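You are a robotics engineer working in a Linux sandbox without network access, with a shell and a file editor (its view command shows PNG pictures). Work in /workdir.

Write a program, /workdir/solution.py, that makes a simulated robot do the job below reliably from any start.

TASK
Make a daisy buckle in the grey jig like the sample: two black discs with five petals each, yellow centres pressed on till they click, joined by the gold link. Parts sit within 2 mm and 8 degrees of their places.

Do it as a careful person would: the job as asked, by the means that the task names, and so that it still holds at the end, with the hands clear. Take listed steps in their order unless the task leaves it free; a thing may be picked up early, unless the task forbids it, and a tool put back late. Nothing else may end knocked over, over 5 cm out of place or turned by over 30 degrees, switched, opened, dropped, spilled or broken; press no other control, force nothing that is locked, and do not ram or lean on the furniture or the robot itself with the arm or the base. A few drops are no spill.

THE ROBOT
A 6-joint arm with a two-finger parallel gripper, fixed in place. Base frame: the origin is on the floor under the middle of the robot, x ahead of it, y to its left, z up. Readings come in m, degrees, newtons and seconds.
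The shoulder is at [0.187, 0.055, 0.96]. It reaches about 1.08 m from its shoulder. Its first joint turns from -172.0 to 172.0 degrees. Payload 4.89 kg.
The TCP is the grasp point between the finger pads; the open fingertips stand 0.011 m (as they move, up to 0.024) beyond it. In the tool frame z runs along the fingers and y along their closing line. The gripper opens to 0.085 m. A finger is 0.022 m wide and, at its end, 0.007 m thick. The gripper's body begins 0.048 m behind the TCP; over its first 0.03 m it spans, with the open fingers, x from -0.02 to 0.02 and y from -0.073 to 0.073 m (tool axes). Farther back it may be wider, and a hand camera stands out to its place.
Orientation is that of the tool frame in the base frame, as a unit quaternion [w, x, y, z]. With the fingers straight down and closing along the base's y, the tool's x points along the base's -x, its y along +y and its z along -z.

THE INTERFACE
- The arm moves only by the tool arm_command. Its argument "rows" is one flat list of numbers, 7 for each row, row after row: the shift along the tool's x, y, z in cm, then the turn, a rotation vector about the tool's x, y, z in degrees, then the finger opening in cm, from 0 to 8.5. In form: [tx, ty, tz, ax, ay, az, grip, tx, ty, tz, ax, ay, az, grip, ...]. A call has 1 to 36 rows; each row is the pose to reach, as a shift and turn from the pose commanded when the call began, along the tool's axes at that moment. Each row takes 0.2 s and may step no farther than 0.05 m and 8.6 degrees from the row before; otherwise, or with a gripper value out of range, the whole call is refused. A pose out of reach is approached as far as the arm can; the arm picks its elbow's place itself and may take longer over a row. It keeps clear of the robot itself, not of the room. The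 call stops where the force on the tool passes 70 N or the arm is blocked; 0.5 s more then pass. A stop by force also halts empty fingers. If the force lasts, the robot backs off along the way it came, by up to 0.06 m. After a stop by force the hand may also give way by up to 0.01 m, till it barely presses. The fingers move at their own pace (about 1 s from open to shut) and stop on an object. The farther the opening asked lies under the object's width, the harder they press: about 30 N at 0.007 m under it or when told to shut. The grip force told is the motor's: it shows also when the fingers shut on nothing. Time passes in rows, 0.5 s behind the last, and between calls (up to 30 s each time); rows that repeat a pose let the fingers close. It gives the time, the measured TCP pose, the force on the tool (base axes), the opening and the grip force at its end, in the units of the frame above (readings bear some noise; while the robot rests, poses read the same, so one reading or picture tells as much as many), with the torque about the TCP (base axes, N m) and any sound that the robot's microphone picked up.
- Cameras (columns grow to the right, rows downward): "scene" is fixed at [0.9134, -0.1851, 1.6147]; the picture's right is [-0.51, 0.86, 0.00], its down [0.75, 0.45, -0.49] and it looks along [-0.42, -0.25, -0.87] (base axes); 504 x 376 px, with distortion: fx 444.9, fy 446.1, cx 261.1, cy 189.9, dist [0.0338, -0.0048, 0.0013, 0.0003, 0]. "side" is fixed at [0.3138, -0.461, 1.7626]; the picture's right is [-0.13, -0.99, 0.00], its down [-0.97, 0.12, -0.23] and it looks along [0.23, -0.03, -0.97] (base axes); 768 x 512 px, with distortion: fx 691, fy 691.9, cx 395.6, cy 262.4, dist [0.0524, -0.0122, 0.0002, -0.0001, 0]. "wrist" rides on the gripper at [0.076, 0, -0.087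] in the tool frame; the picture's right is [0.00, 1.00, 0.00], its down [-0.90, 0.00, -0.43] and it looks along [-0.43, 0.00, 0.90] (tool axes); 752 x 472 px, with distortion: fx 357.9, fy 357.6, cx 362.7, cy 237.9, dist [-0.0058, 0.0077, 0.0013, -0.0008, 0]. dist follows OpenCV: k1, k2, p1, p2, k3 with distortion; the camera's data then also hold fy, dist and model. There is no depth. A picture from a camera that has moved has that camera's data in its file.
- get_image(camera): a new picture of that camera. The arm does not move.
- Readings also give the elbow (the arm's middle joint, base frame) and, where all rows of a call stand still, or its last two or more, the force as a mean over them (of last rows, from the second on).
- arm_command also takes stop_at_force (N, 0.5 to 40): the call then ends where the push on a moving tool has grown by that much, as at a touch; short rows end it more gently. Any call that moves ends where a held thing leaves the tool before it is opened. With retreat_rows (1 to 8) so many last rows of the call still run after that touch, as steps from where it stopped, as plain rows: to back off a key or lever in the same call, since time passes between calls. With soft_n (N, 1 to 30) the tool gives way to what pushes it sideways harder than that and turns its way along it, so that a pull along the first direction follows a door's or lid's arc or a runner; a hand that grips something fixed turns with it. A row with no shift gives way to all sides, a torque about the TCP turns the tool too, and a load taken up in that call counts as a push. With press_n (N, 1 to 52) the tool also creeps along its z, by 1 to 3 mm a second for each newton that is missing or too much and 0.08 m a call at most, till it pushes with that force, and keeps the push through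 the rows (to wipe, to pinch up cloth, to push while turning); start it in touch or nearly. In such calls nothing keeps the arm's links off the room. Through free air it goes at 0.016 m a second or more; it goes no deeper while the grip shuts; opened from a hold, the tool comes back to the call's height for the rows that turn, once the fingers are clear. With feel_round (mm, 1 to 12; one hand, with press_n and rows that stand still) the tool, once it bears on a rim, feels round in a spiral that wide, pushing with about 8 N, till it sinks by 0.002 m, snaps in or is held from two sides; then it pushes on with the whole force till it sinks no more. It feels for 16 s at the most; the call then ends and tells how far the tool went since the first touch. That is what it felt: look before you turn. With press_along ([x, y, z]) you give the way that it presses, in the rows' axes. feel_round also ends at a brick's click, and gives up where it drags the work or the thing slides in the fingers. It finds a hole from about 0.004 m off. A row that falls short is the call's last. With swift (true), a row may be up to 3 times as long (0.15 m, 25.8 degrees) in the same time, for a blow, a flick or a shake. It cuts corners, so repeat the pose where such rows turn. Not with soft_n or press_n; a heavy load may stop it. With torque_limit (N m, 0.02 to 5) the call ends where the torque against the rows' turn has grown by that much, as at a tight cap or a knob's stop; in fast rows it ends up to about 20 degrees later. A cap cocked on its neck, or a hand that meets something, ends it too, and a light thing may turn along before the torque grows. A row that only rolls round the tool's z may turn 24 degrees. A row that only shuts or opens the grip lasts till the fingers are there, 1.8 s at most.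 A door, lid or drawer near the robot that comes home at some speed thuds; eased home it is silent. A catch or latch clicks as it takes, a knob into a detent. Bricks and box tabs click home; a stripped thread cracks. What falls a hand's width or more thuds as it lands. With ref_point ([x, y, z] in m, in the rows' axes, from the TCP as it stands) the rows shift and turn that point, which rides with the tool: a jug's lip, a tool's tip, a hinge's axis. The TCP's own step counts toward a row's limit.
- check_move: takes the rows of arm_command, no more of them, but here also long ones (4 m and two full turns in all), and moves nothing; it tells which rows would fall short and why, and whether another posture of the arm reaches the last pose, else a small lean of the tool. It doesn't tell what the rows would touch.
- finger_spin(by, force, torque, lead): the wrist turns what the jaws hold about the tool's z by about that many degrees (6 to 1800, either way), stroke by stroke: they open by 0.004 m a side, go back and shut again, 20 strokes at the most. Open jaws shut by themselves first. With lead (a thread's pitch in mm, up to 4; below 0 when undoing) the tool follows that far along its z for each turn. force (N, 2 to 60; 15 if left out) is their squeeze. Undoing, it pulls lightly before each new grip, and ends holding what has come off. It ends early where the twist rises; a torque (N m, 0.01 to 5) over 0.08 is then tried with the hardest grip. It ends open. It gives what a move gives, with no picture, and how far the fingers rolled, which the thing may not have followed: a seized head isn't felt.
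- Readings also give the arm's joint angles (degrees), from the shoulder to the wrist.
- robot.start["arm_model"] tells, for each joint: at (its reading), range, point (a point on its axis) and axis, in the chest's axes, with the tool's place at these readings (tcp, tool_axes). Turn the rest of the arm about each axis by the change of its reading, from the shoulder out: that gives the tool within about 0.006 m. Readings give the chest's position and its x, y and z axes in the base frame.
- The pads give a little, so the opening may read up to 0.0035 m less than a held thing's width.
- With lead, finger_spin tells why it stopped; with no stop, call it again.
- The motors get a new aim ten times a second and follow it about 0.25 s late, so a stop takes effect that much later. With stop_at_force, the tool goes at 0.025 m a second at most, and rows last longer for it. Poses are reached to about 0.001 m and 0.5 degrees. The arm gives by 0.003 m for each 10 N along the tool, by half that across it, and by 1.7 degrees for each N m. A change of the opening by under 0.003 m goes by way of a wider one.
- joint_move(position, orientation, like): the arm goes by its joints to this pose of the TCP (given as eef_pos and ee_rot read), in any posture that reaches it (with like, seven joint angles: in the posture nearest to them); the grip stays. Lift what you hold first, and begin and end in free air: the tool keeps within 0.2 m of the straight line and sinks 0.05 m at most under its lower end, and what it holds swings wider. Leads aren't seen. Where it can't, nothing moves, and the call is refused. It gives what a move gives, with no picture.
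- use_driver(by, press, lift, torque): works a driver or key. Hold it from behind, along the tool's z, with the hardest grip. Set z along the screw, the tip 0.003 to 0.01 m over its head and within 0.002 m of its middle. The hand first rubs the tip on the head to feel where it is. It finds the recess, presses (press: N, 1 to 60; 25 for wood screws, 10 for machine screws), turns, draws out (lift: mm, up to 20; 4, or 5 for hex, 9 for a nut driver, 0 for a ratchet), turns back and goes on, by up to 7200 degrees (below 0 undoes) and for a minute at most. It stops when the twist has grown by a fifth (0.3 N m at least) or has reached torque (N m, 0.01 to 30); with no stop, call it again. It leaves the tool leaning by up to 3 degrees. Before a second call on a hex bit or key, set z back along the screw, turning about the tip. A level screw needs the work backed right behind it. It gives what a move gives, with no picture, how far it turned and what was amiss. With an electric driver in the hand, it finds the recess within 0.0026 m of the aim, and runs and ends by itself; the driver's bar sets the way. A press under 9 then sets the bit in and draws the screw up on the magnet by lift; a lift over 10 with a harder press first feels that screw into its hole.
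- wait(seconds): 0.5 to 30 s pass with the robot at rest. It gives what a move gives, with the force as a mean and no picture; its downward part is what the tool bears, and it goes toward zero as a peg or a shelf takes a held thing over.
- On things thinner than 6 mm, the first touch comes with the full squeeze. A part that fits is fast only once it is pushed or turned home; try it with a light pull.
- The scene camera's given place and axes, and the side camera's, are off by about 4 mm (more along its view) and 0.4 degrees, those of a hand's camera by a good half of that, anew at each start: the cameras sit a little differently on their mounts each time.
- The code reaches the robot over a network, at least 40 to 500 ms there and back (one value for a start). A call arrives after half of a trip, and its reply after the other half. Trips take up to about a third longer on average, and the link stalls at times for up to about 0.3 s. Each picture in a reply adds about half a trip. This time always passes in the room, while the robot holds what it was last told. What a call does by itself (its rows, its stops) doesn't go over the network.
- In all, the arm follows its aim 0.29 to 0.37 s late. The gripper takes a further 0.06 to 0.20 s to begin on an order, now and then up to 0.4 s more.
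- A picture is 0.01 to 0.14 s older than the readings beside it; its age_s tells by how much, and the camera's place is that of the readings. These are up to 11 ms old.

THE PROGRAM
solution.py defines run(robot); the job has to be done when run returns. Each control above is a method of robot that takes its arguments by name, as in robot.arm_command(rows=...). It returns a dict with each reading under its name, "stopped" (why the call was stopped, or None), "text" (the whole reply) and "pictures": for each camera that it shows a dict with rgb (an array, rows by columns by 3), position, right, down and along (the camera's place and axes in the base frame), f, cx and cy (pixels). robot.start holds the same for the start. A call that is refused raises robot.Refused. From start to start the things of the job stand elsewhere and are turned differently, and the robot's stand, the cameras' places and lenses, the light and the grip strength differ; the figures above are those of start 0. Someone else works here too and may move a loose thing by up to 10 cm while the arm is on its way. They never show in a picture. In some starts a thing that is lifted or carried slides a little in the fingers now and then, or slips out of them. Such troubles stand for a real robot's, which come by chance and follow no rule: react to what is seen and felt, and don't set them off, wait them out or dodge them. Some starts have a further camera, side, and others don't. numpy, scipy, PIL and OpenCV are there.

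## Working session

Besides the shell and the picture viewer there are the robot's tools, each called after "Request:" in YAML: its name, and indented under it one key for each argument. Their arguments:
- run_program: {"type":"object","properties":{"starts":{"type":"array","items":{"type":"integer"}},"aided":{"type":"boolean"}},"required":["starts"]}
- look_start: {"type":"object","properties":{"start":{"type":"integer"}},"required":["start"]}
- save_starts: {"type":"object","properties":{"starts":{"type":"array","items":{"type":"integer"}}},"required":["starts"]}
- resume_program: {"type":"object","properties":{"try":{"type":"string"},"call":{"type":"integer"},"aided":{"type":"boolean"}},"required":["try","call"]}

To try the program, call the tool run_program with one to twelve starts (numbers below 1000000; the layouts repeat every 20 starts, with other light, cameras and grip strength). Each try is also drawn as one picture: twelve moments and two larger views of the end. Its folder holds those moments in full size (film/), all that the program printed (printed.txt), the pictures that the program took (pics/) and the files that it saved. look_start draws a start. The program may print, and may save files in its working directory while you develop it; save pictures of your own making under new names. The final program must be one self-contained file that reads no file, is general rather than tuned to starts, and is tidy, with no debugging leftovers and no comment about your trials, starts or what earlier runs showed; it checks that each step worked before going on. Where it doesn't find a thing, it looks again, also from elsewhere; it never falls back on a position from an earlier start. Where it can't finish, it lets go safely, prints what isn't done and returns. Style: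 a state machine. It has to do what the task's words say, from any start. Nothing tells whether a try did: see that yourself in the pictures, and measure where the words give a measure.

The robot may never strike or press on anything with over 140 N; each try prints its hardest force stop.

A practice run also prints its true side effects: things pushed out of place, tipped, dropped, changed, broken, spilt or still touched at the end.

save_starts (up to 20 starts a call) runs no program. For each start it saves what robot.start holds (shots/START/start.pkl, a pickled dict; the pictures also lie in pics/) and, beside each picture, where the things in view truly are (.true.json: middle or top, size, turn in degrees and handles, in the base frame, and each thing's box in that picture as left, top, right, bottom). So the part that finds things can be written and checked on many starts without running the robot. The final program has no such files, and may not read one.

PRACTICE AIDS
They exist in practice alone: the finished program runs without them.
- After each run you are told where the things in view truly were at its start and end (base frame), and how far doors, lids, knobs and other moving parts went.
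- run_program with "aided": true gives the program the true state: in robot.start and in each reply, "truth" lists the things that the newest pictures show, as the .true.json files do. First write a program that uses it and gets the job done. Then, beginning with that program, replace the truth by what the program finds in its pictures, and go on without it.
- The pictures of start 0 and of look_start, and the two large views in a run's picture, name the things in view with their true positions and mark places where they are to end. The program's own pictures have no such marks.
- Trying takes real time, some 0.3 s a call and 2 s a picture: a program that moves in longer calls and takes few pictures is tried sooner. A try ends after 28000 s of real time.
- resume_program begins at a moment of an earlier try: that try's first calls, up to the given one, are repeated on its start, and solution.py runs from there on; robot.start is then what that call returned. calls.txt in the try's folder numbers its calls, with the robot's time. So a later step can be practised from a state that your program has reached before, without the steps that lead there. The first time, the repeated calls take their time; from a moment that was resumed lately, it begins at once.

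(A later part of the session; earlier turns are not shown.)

Request:
run_program:
  starts: [310,311,312,313,314,315,316,317,318,319]

```text
start 310: the program ran to its end; ended at 571 s after 436 calls; force stops 0; side effects: none; picture: runs/032_start310/film.png
truly, at the start (base frame, m): black buckle disc middle [0.528, -0.607, 0.757], turned 13.0 degrees; white petal middle [0.549, -0.187, 0.761], turned -134.0 degrees; white petal middle [0.479, -0.207, 0.755], turned -133.0 degrees; white petal middle [0.499, -0.248, 0.755], turned 33.0 degrees; white petal middle [0.509, -0.453, 0.755], turned 71.0 degrees; white petal middle [0.589, -0.168, 0.761], turned 7.0 degrees; black buckle disc middle [0.636, -0.615, 0.757], turned -74.0 degrees; white petal middle [0.589, -0.216, 0.761], turned 2.0 degrees; white petal middle [0.583, -0.269, 0.761], turned 123.0 degrees; white petal middle [0.574, -0.318, 0.761], turned -84.0 degrees; white petal middle [0.662, -0.144, 0.761], turned 171.0 degrees; white petal middle [0.628, -0.205, 0.761], turned 105.0 degrees; gold link middle [0.455, -0.552, 0.754], turned 157.0 degrees; yellow daisy centre middle [0.642, -0.264, 0.762], turned 90.0 degrees; yellow daisy centre middle [0.545, -0.463, 0.756], turned 112.0 degrees
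truly, at the end (base frame, m): black buckle disc middle [0.635, -0.498, 0.765], turned 90.0 degrees; white petal middle [0.645, -0.43, 0.769], turned -57.0 degrees; white petal middle [0.651, -0.509, 0.769], turned -18.0 degrees; white petal middle [0.635, -0.399, 0.769], turned 88.0 degrees; white petal middle [0.645, -0.49, 0.769], turned 55.0 degrees; white petal middle [0.62, -0.509, 0.769], turned -160.0 degrees; black buckle disc middle [0.635, -0.422, 0.765], turned -90.0 degrees; white petal middle [0.625, -0.49, 0.769], turned 127.0 degrees; white petal middle [0.635, -0.52, 0.769], turned -89.0 degrees; white petal middle [0.625, -0.43, 0.769], turned -127.0 degrees; white petal middle [0.651, -0.411, 0.769], turned 16.0 degrees; white petal middle [0.619, -0.411, 0.769], turned 161.0 degrees; gold link middle [0.634, -0.46, 0.767], turned 90.0 degrees; yellow daisy centre middle [0.635, -0.503, 0.773], turned 90.0 degrees; yellow daisy centre middle [0.635, -0.416, 0.773], turned 108.0 degrees; rinse glass middle [0.788, -0.54, 0.796], turned 90.0 degrees
truly, parts that move: dial turns from 0 (shut) to 355 (open) degrees: 0 at the start, 0 to 0 on the way, 0 at the end
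The buckle is assembled.

start 311: the program ran to its end; ended at 979 s after 617 calls; force stops 0; side effects: none; picture: runs/032_start311/film.png
truly, at the start (base frame, m): black buckle disc middle [0.552, -0.623, 0.757], turned 92.0 degrees; white petal middle [0.477, -0.217, 0.755], turned -47.0 degrees; white petal middle [0.567, -0.197, 0.761], turned 49.0 degrees; white petal middle [0.542, -0.245, 0.761], turned -57.0 degrees; white petal middle [0.514, -0.32, 0.759], turned 16.0 degrees; white petal middle [0.529, -0.059, 0.755], turned 150.0 degrees; black buckle disc middle [0.637, -0.63, 0.757], turned -70.0 degrees; white petal middle [0.6, -0.22, 0.761], turned 1.0 degrees; white petal middle [0.599, -0.268, 0.761], turned 12.0 degrees; white petal middle [0.598, -0.316, 0.761], turned 10.0 degrees; white petal middle [0.691, -0.212, 0.755], turned -91.0 degrees; white petal middle [0.652, -0.22, 0.761], turned 3.0 degrees; gold link middle [0.515, -0.426, 0.754], turned -22.0 degrees; yellow daisy centre middle [0.652, -0.298, 0.762], turned 146.0 degrees; yellow daisy centre middle [0.684, -0.352, 0.756], turned 6.0 degrees
truly, at the end (base frame, m): black buckle disc middle [0.635, -0.497, 0.765], turned 90.0 degrees; white petal middle [0.65, -0.507, 0.769], turned -17.0 degrees; white petal middle [0.634, -0.519, 0.769], turned -89.0 degrees; white petal middle [0.645, -0.43, 0.769], turned -55.0 degrees; white petal middle [0.636, -0.399, 0.769], turned 90.0 degrees; white petal middle [0.62, -0.412, 0.769], turned 160.0 degrees; black buckle disc middle [0.636, -0.422, 0.765], turned -90.0 degrees; white petal middle [0.618, -0.507, 0.769], turned -161.0 degrees; white petal middle [0.644, -0.489, 0.769], turned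 55.0 degrees; white petal middle [0.625, -0.489, 0.769], turned 127.0 degrees; white petal middle [0.652, -0.411, 0.769], turned 18.0 degrees; white petal middle [0.626, -0.431, 0.769], turned -126.0 degrees; gold link middle [0.635, -0.46, 0.767], turned -92.0 degrees; yellow daisy centre middle [0.635, -0.502, 0.773], turned 163.0 degrees; yellow daisy centre middle [0.636, -0.417, 0.773], turned -39.0 degrees; rinse glass middle [0.788, -0.54, 0.796], turned 90.0 degrees
truly, parts that move: dial turns from 0 (shut) to 355 (open) degrees: 0 at the start, 0 to 0 on the way, 0 at the end
Setback: the centre has gone from its place
The buckle is assembled.

start 312: the program ran to its end; ended at 876 s after 700 calls; force stops 0; side effects: none; picture: runs/032_start312/film.png
truly, at the start (base frame, m): black buckle disc middle [0.638, -0.54, 0.757], turned -141.0 degrees; white petal middle [0.618, -0.117, 0.761], turned 81.0 degrees; white petal middle [0.565, -0.22, 0.755], turned -172.0 degrees; white petal middle [0.613, -0.214, 0.761], turned 20.0 degrees; white petal middle [0.632, -0.337, 0.755], turned 107.0 degrees; white petal middle [0.756, -0.079, 0.755], turned -99.0 degrees; black buckle disc middle [0.734, -0.574, 0.757], turned -80.0 degrees; white petal middle [0.658, -0.177, 0.761], turned 5.0 degrees; white petal middle [0.658, -0.22, 0.761], turned 87.0 degrees; white petal middle [0.66, -0.385, 0.755], turned -169.0 degrees; white petal middle [0.749, -0.03, 0.755], turned -144.0 degrees; white petal middle [0.772, -0.165, 0.761], turned -28.0 degrees; gold link middle [0.607, -0.451, 0.754], turned -57.0 degrees; yellow daisy centre middle [0.738, -0.209, 0.762], turned -167.0 degrees; yellow daisy centre middle [0.787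, -0.214, 0.756], turned -70.0 degrees
truly, at the end (base frame, m): black buckle disc middle [0.735, -0.447, 0.765], turned 90.0 degrees; white petal middle [0.725, -0.439, 0.769], turned 125.0 degrees; white petal middle [0.719, -0.458, 0.769], turned -161.0 degrees; white petal middle [0.734, -0.349, 0.769], turned 92.0 degrees; white petal middle [0.745, -0.439, 0.769], turned 55.0 degrees; white petal middle [0.725, -0.38, 0.769], turned -124.0 degrees; black buckle disc middle [0.735, -0.372, 0.765], turned -89.0 degrees; white petal middle [0.735, -0.47, 0.769], turned -88.0 degrees; white petal middle [0.719, -0.362, 0.769], turned 164.0 degrees; white petal middle [0.751, -0.361, 0.769], turned 19.0 degrees; white petal middle [0.751, -0.458, 0.769], turned -17.0 degrees; white petal middle [0.745, -0.38, 0.769], turned -53.0 degrees; gold link middle [0.735, -0.41, 0.767], turned -93.0 degrees; yellow daisy centre middle [0.735, -0.453, 0.773], turned -165.0 degrees; yellow daisy centre middle [0.735, -0.367, 0.773], turned -50.0 degrees; dial middle [0.855, -0.595, 0.798], turned to 0.0 degrees (shut 0.0, open 355.0)
truly, parts that move: dial turns from 0 (shut) to 355 (open) degrees: 0 at the start, 0 to 0 on the way, 0 at the end
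Setback: the disc does not go into its place
Setback: a move was stopped: the held thing left the tool; the commanded pose is now the measured one
Setback: the petal has slid in the fingers
Setback: the petal has slid in the fingers
Setback: the petal has slid in the fingers
Setback: the petal has slid in the fingers
The buckle is assembled.

start 313: the program ran to its end; ended at 969 s after 721 calls; force stops 0; side effects: none; picture: runs/032_start313/film.png
truly, at the start (base frame, m): black buckle disc middle [0.602, -0.569, 0.757], turned 95.0 degrees; white petal middle [0.535, -0.106, 0.755], turned -106.0 degrees; white petal middle [0.587, -0.166, 0.761], turned -7.0 degrees; white petal middle [0.587, -0.214, 0.761], turned 10.0 degrees; white petal middle [0.579, -0.338, 0.755], turned 115.0 degrees; white petal middle [0.667, -0.021, 0.755], turned 77.0 degrees; black buckle disc middle [0.687, -0.58, 0.757], turned -70.0 degrees; white petal middle [0.626, -0.138, 0.761], turned 122.0 degrees; white petal middle [0.639, -0.214, 0.761], turned 13.0 degrees; white petal middle [0.639, -0.262, 0.761], turned 11.0 degrees; white petal middle [0.702, -0.076, 0.755], turned -170.0 degrees; white petal middle [0.754, -0.153, 0.755], turned -4.0 degrees; gold link middle [0.583, -0.393, 0.754], turned 79.0 degrees; yellow daisy centre middle [0.692, -0.214, 0.762], turned 90.0 degrees; yellow daisy centre middle [0.658, -0.3, 0.756], turned 48.0 degrees
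truly, at the end (base frame, m): black buckle disc middle [0.685, -0.447, 0.765], turned 91.0 degrees; white petal middle [0.695, -0.38, 0.769], turned -55.0 degrees; white petal middle [0.675, -0.38, 0.769], turned -127.0 degrees; white petal middle [0.685, -0.35, 0.769], turned 93.0 degrees; white petal middle [0.695, -0.439, 0.769], turned 55.0 degrees; white petal middle [0.701, -0.361, 0.769], turned 16.0 degrees; black buckle disc middle [0.685, -0.372, 0.765], turned -90.0 degrees; white petal middle [0.668, -0.361, 0.769], turned 161.0 degrees; white petal middle [0.669, -0.459, 0.769], turned -160.0 degrees; white petal middle [0.675, -0.439, 0.769], turned 128.0 degrees; white petal middle [0.685, -0.47, 0.769], turned -90.0 degrees; white petal middle [0.701, -0.458, 0.769], turned -17.0 degrees; gold link middle [0.684, -0.41, 0.767], turned 89.0 degrees; yellow daisy centre middle [0.685, -0.367, 0.773], turned 114.0 degrees; yellow daisy centre middle [0.685, -0.453, 0.773], turned -105.0 degrees; rinse glass middle [0.838, -0.49, 0.796], turned 90.0 degrees
truly, parts that move: dial turns from 0 (shut) to 355 (open) degrees: 0 at the start, 0 to 0 on the way, 0 at the end
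The buckle is assembled.

start 314: the program ran to its end; ended at 805 s after 567 calls; force stops 0; side effects: none; picture: runs/032_start314/film.png
truly, at the start (base frame, m): black buckle disc middle [0.633, -0.523, 0.757], turned -91.0 degrees; white petal middle [0.657, -0.029, 0.755], turned -51.0 degrees; white petal middle [0.569, -0.143, 0.755], turned 140.0 degrees; white petal middle [0.592, -0.306, 0.755], turned 177.0 degrees; white petal middle [0.597, -0.28, 0.755], turned 98.0 degrees; white petal middle [0.714, -0.112, 0.761], turned 121.0 degrees; black buckle disc middle [0.737, -0.585, 0.757], turned -83.0 degrees; white petal middle [0.689, -0.166, 0.761], turned 2.0 degrees; white petal middle [0.674, -0.243, 0.761], turned -57.0 degrees; white petal middle [0.711, -0.296, 0.758], turned 52.0 degrees; white petal middle [0.718, -0.023, 0.755], turned -71.0 degrees; white petal middle [0.764, -0.165, 0.761], turned 90.0 degrees; gold link middle [0.585, -0.407, 0.754], turned 105.0 degrees; yellow daisy centre middle [0.751, -0.208, 0.762], turned 144.0 degrees; yellow daisy centre middle [0.766, -0.263, 0.762], turned -172.0 degrees; petal tile middle [0.69, -0.19, 0.753], turned -88.0 degrees
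truly, at the end (base frame, m): black buckle disc middle [0.735, -0.447, 0.765], turned 90.0 degrees; white petal middle [0.751, -0.458, 0.769], turned -15.0 degrees; white petal middle [0.744, -0.439, 0.769], turned 56.0 degrees; white petal middle [0.751, -0.362, 0.769], turned 18.0 degrees; white petal middle [0.718, -0.458, 0.769], turned -161.0 degrees; white petal middle [0.724, -0.439, 0.769], turned 127.0 degrees; black buckle disc middle [0.734, -0.372, 0.765], turned -89.0 degrees; white petal middle [0.734, -0.35, 0.769], turned 91.0 degrees; white petal middle [0.724, -0.38, 0.769], turned -126.0 degrees; white petal middle [0.735, -0.469, 0.769], turned -90.0 degrees; white petal middle [0.745, -0.381, 0.769], turned -54.0 degrees; white petal middle [0.718, -0.362, 0.769], turned 163.0 degrees; gold link middle [0.734, -0.41, 0.767], turned 90.0 degrees; yellow daisy centre middle [0.735, -0.453, 0.773], turned 133.0 degrees; yellow daisy centre middle [0.734, -0.367, 0.773], turned -167.0 degrees; dial middle [0.855, -0.595, 0.798], turned to 0.0 degrees (shut 0.0, open 355.0)
truly, parts that move: dial turns from 0 (shut) to 355 (open) degrees: 0 at the start, 0 to 0 on the way, 0 at the end
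Setback: the petal has slid in the fingers
Setback: the petal is not between the fingers
The buckle is assembled.

start 315: the program ran to its end; ended at 671 s after 477 calls; force stops 0; side effects: none; picture: runs/032_start315/film.png
truly, at the start (base frame, m): black buckle disc middle [0.564, -0.635, 0.757], turned -43.0 degrees; white petal middle [0.692, -0.134, 0.755], turned -81.0 degrees; white petal middle [0.559, -0.305, 0.761], turned 139.0 degrees; white petal middle [0.524, -0.457, 0.755], turned 6.0 degrees; white petal middle [0.587, -0.412, 0.761], turned 18.0 degrees; white petal middle [0.627, -0.25, 0.761], turned -139.0 degrees; black buckle disc middle [0.681, -0.729, 0.757], turned -93.0 degrees; white petal middle [0.659, -0.291, 0.761], turned 23.0 degrees; white petal middle [0.639, -0.364, 0.761], turned 13.0 degrees; white petal middle [0.65, -0.448, 0.755], turned -167.0 degrees; white petal middle [0.69, -0.199, 0.755], turned -126.0 degrees; white petal middle [0.753, -0.239, 0.755], turned 87.0 degrees; gold link middle [0.582, -0.476, 0.754], turned -33.0 degrees; yellow daisy centre middle [0.75, -0.39, 0.756], turned 148.0 degrees; yellow daisy centre middle [0.692, -0.412, 0.762], turned 90.0 degrees; petal tile middle [0.64, -0.34, 0.753], turned -88.0 degrees
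truly, at the end (base frame, m): black buckle disc middle [0.685, -0.523, 0.765], turned -90.0 degrees; white petal middle [0.7, -0.609, 0.769], turned -21.0 degrees; white petal middle [0.669, -0.512, 0.769], turned 161.0 degrees; white petal middle [0.695, -0.59, 0.769], turned 52.0 degrees; white petal middle [0.675, -0.589, 0.769], turned 124.0 degrees; white petal middle [0.684, -0.621, 0.769], turned -91.0 degrees; black buckle disc middle [0.685, -0.598, 0.765], turned 90.0 degrees; white petal middle [0.675, -0.531, 0.769], turned -127.0 degrees; white petal middle [0.668, -0.609, 0.769], turned -163.0 degrees; white petal middle [0.701, -0.512, 0.769], turned 17.0 degrees; white petal middle [0.695, -0.531, 0.769], turned -55.0 degrees; white petal middle [0.685, -0.5, 0.769], turned 88.0 degrees; gold link middle [0.685, -0.561, 0.767], turned -88.0 degrees; yellow daisy centre middle [0.685, -0.604, 0.773], turned 146.0 degrees; yellow daisy centre middle [0.685, -0.517, 0.773], turned 103.0 degrees; dial middle [0.805, -0.745, 0.798], turned to 0.0 degrees (shut 0.0, open 355.0)
truly, parts that move: dial turns from 0 (shut) to 355 (open) degrees: 0 at the start, 0 to 0 on the way, 0 at the end
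The buckle is assembled.

start 316: the program ran to its end; ended at 709 s after 540 calls; force stops 0; side effects: none; picture: runs/032_start316/film.png
truly, at the start (base frame, m): black buckle disc middle [0.444, -0.776, 0.757], turned 173.0 degrees; white petal middle [0.427, -0.245, 0.755], turned -51.0 degrees; white petal middle [0.487, -0.266, 0.761], turned -7.0 degrees; white petal middle [0.428, -0.305, 0.755], turned 128.0 degrees; white petal middle [0.476, -0.426, 0.755], turned 75.0 degrees; white petal middle [0.528, -0.202, 0.761], turned -118.0 degrees; black buckle disc middle [0.561, -0.664, 0.757], turned 58.0 degrees; white petal middle [0.521, -0.265, 0.761], turned -55.0 degrees; white petal middle [0.539, -0.314, 0.761], turned 13.0 degrees; white petal middle [0.512, -0.367, 0.761], turned -126.0 degrees; white petal middle [0.572, -0.2, 0.761], turned -64.0 degrees; white petal middle [0.655, -0.312, 0.755], turned 44.0 degrees; gold link middle [0.458, -0.486, 0.754], turned 67.0 degrees; yellow daisy centre middle [0.609, -0.292, 0.762], turned -145.0 degrees; yellow daisy centre middle [0.633, -0.351, 0.756], turned -95.0 degrees; petal tile middle [0.54, -0.29, 0.753], turned -88.0 degrees
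truly, at the end (base frame, m): black buckle disc middle [0.585, -0.547, 0.765], turned 90.0 degrees; white petal middle [0.585, -0.57, 0.769], turned -90.0 degrees; white petal middle [0.574, -0.539, 0.769], turned 127.0 degrees; white petal middle [0.568, -0.462, 0.769], turned 161.0 degrees; white petal middle [0.6, -0.461, 0.769], turned 18.0 degrees; white petal middle [0.601, -0.558, 0.769], turned -18.0 degrees; black buckle disc middle [0.585, -0.472, 0.765], turned -90.0 degrees; white petal middle [0.568, -0.558, 0.769], turned -161.0 degrees; white petal middle [0.585, -0.45, 0.769], turned 89.0 degrees; white petal middle [0.574, -0.48, 0.769], turned -126.0 degrees; white petal middle [0.594, -0.481, 0.769], turned -54.0 degrees; white petal middle [0.595, -0.539, 0.769], turned 54.0 degrees; gold link middle [0.584, -0.509, 0.767], turned 89.0 degrees; yellow daisy centre middle [0.585, -0.467, 0.773], turned -135.0 degrees; yellow daisy centre middle [0.585, -0.553, 0.773], turned -2.0 degrees; dial middle [0.705, -0.695, 0.798], turned to 0.0 degrees (shut 0.0, open 355.0)
truly, parts that move: dial turns from 0 (shut) to 355 (open) degrees: 0 at the start, 0 to 0 on the way, 0 at the end
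The buckle is assembled.

start 317: the program ran to its end; ended at 684 s after 538 calls; force stops 0; side effects: none; picture: runs/032_start317/film.png
truly, at the start (base frame, m): black buckle disc middle [0.563, -0.498, 0.757], turned -66.0 degrees; white petal middle [0.675, 0.059, 0.755], turned -107.0 degrees; white petal middle [0.601, -0.107, 0.761], turned -139.0 degrees; white petal middle [0.523, -0.183, 0.755], turned -144.0 degrees; white petal middle [0.578, -0.228, 0.761], turned 161.0 degrees; white petal middle [0.532, -0.051, 0.755], turned 27.0 degrees; black buckle disc middle [0.683, -0.501, 0.757], turned 18.0 degrees; white petal middle [0.646, -0.129, 0.761], turned 3.0 degrees; white petal middle [0.647, -0.177, 0.761], turned 14.0 degrees; white petal middle [0.656, -0.217, 0.761], turned 98.0 degrees; white petal middle [0.657, -0.003, 0.755], turned 85.0 degrees; white petal middle [0.744, -0.122, 0.755], turned -163.0 degrees; gold link middle [0.568, -0.303, 0.754], turned 176.0 degrees; yellow daisy centre middle [0.719, -0.191, 0.762], turned 100.0 degrees; yellow daisy centre middle [0.692, -0.242, 0.762], turned 51.0 degrees; petal tile middle [0.648, -0.153, 0.753], turned -88.0 degrees
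truly, at the end (base frame, m): black buckle disc middle [0.684, -0.398, 0.765], turned 90.0 degrees; white petal middle [0.7, -0.408, 0.769], turned -18.0 degrees; white petal middle [0.674, -0.33, 0.769], turned -124.0 degrees; white petal middle [0.694, -0.33, 0.769], turned -53.0 degrees; white petal middle [0.669, -0.312, 0.769], turned 162.0 degrees; white petal middle [0.7, -0.311, 0.769], turned 19.0 degrees; black buckle disc middle [0.685, -0.322, 0.765], turned -90.0 degrees; white petal middle [0.685, -0.3, 0.769], turned 91.0 degrees; white petal middle [0.694, -0.389, 0.769], turned 54.0 degrees; white petal middle [0.674, -0.389, 0.769], turned 126.0 degrees; white petal middle [0.684, -0.42, 0.769], turned -90.0 degrees; white petal middle [0.668, -0.408, 0.769], turned -161.0 degrees; gold link middle [0.685, -0.359, 0.767], turned 88.0 degrees; yellow daisy centre middle [0.684, -0.403, 0.773], turned 114.0 degrees; yellow daisy centre middle [0.685, -0.317, 0.773], turned 40.0 degrees; rinse glass middle [0.838, -0.44, 0.796], turned 90.0 degrees
truly, parts that move: dial turns from 0 (shut) to 355 (open) degrees: 0 at the start, 0 to 0 on the way, 0 at the end
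Setback: the disc has gone from its place
Setback: a move was stopped: the held thing left the tool; the commanded pose is now the measured one
Setback: the petal has slid in the fingers
The buckle is assembled.

start 318: the program ran to its end; ended at 938 s after 655 calls; force stops 0; side effects: none; picture: runs/032_start318/film.png
truly, at the start (base frame, m): black buckle disc middle [0.424, -0.533, 0.757], turned 9.0 degrees; white petal middle [0.381, -0.12, 0.755], turned -31.0 degrees; white petal middle [0.376, -0.236, 0.755], turned -166.0 degrees; white petal middle [0.431, -0.224, 0.761], turned 13.0 degrees; white petal middle [0.434, -0.272, 0.761], turned 21.0 degrees; white petal middle [0.587, -0.039, 0.755], turned -171.0 degrees; black buckle disc middle [0.524, -0.567, 0.757], turned -63.0 degrees; white petal middle [0.49, -0.185, 0.761], turned 140.0 degrees; white petal middle [0.483, -0.221, 0.761], turned 16.0 degrees; white petal middle [0.492, -0.294, 0.761], turned -160.0 degrees; white petal middle [0.545, -0.046, 0.755], turned -11.0 degrees; white petal middle [0.571, -0.156, 0.755], turned 94.0 degrees; gold link middle [0.44, -0.397, 0.754], turned -122.0 degrees; yellow daisy centre middle [0.608, -0.204, 0.756], turned 179.0 degrees; yellow daisy centre middle [0.611, -0.236, 0.756], turned -109.0 degrees; sample easel middle [0.525, -0.738, 0.787], turned -110.0 degrees
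truly, at the end (base frame, m): black buckle disc middle [0.535, -0.448, 0.765], turned 90.0 degrees; white petal middle [0.545, -0.44, 0.769], turned 54.0 degrees; white petal middle [0.544, -0.381, 0.769], turned -55.0 degrees; white petal middle [0.524, -0.381, 0.769], turned -127.0 degrees; white petal middle [0.519, -0.459, 0.769], turned -162.0 degrees; white petal middle [0.551, -0.362, 0.769], turned 16.0 degrees; black buckle disc middle [0.534, -0.373, 0.765], turned -90.0 degrees; white petal middle [0.518, -0.362, 0.769], turned 162.0 degrees; white petal middle [0.535, -0.471, 0.769], turned -89.0 degrees; white petal middle [0.525, -0.44, 0.769], turned 128.0 degrees; white petal middle [0.551, -0.459, 0.769], turned -17.0 degrees; white petal middle [0.534, -0.35, 0.769], turned 90.0 degrees; gold link middle [0.534, -0.411, 0.767], turned -90.0 degrees; yellow daisy centre middle [0.534, -0.367, 0.773], turned 180.0 degrees; yellow daisy centre middle [0.535, -0.454, 0.773], turned -91.0 degrees; dial middle [0.655, -0.595, 0.798], turned to 0.0 degrees (shut 0.0, open 355.0)
truly, parts that move: dial turns from 0 (shut) to 355 (open) degrees: 0 at the start, 0 to 0 on the way, 0 at the end
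Setback: the petal does not go into its place
The buckle is assembled.

start 319: the program ran to its end; ended at 927 s after 609 calls; force stops 0; side effects: none; picture: runs/032_start319/film.png
truly, at the start (base frame, m): black buckle disc middle [0.472, -0.543, 0.757], turned -42.0 degrees; white petal middle [0.491, -0.021, 0.755], turned 60.0 degrees; white petal middle [0.537, -0.166, 0.761], turned -7.0 degrees; white petal middle [0.501, -0.225, 0.755], turned -87.0 degrees; white petal middle [0.506, -0.333, 0.755], turned -24.0 degrees; white petal middle [0.49, -0.061, 0.755], turned -90.0 degrees; black buckle disc middle [0.61, -0.576, 0.757], turned -86.0 degrees; white petal middle [0.589, -0.166, 0.761], turned 2.0 degrees; white petal middle [0.606, -0.217, 0.761], turned -49.0 degrees; white petal middle [0.604, -0.288, 0.761], turned 70.0 degrees; white petal middle [0.712, -0.047, 0.755], turned 8.0 degrees; white petal middle [0.702, -0.133, 0.755], turned -159.0 degrees; gold link middle [0.486, -0.429, 0.754], turned 42.0 degrees; yellow daisy centre middle [0.642, -0.214, 0.762], turned 90.0 degrees; yellow daisy centre middle [0.736, -0.369, 0.756], turned -97.0 degrees; petal tile middle [0.59, -0.19, 0.753], turned -88.0 degrees
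truly, at the end (base frame, m): black buckle disc middle [0.635, -0.447, 0.765], turned 90.0 degrees; white petal middle [0.644, -0.439, 0.769], turned 55.0 degrees; white petal middle [0.625, -0.38, 0.769], turned -127.0 degrees; white petal middle [0.618, -0.362, 0.769], turned 163.0 degrees; white petal middle [0.651, -0.458, 0.769], turned -18.0 degrees; white petal middle [0.634, -0.47, 0.769], turned -89.0 degrees; black buckle disc middle [0.635, -0.372, 0.765], turned -90.0 degrees; white petal middle [0.625, -0.439, 0.769], turned 127.0 degrees; white petal middle [0.634, -0.35, 0.769], turned 90.0 degrees; white petal middle [0.65, -0.362, 0.769], turned 18.0 degrees; white petal middle [0.618, -0.458, 0.769], turned -163.0 degrees; white petal middle [0.644, -0.381, 0.769], turned -54.0 degrees; gold link middle [0.634, -0.409, 0.767], turned 90.0 degrees; yellow daisy centre middle [0.635, -0.453, 0.773], turned 76.0 degrees; yellow daisy centre middle [0.635, -0.367, 0.773], turned 161.0 degrees; rinse glass middle [0.788, -0.49, 0.796], turned 90.0 degrees
truly, parts that move: dial turns from 0 (shut) to 355 (open) degrees: 0 at the start, 0 to 0 on the way, 0 at the end
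Setback: the petal has slid in the fingers
Setback: the petal has slid in the fingers
Setback: the hand came down on something
The buckle is assembled.
```

```bash
cd /workdir && cmp solution.py sol_031.py && cmp solution.py runs/032_start319/solution.py && echo "final file is the one tried"; cat runs/03[12]_start*/printed.txt | sed -E 's/the (petal|disc|link|centre)/the PART/' | sort | uniq -c; grep -n -i "debug\|open(\|truth\|start [0-9]\|trial run\|earlier" solution.py; python3 - <<'E'
import cv2,glob,numpy as np,os
ims=[]
for d in sorted(glob.glob('/workdir/runs/03[12]_start*')):
    f=max(glob.glob(d+'/pics/*_wrist.png'),key=lambda f:int(os.path.basename(f).split('_')[0]))
    im=cv2.resize(cv2.imread(f)[0:360,163:563],(300,270),interpolation=cv2.INTER_AREA)
    cv2.putText(im,d[-3:],(4,16),0,.55,(0,0,255),2); ims.append(im)
cv2.imwrite('/workdir/v/ends.png',np.vstack([np.hstack(ims[i:i+5]) for i in range(0,20,5)]))
E
```

```text
final file is the one tried
      2 Setback: a move was stopped: the held thing left the tool; the commanded pose is now the measured one
      6 Setback: the PART does not go into its place
      5 Setback: the PART has gone from its place
     12 Setback: the PART has slid in the fingers
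      1 Setback: the PART is not between the fingers
      1 Setback: the fingers did not get hold of the PART
      1 Setback: the hand came down on something
     20 The buckle is assembled.
```

View /workdir/v/ends.png

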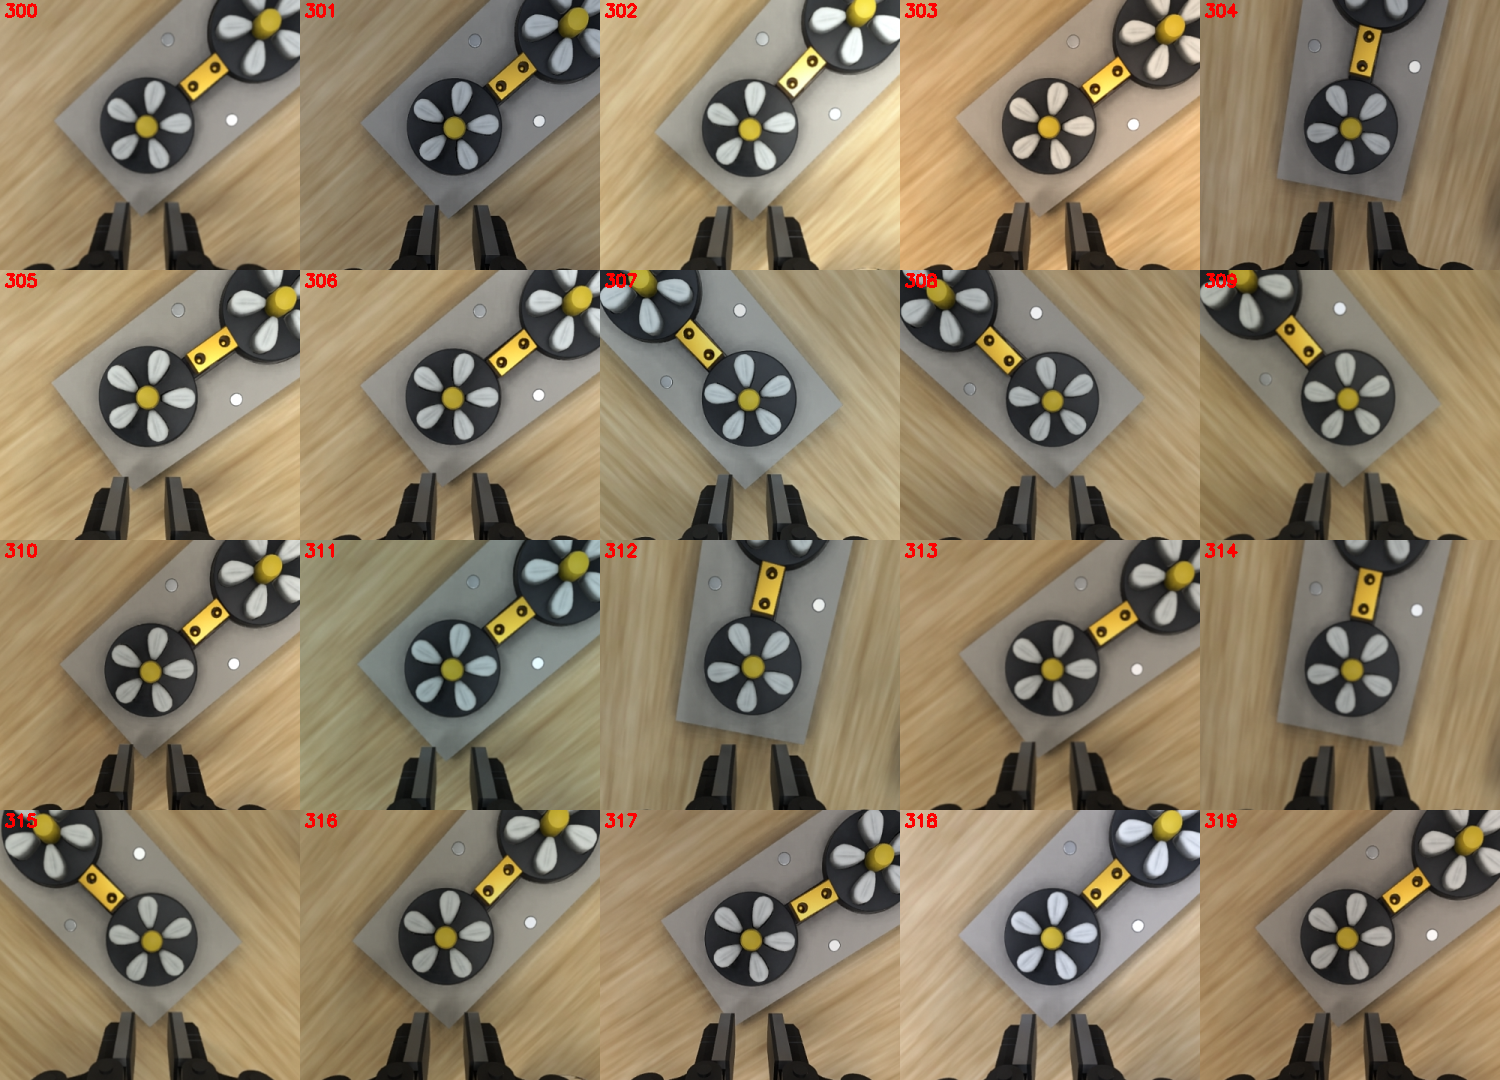

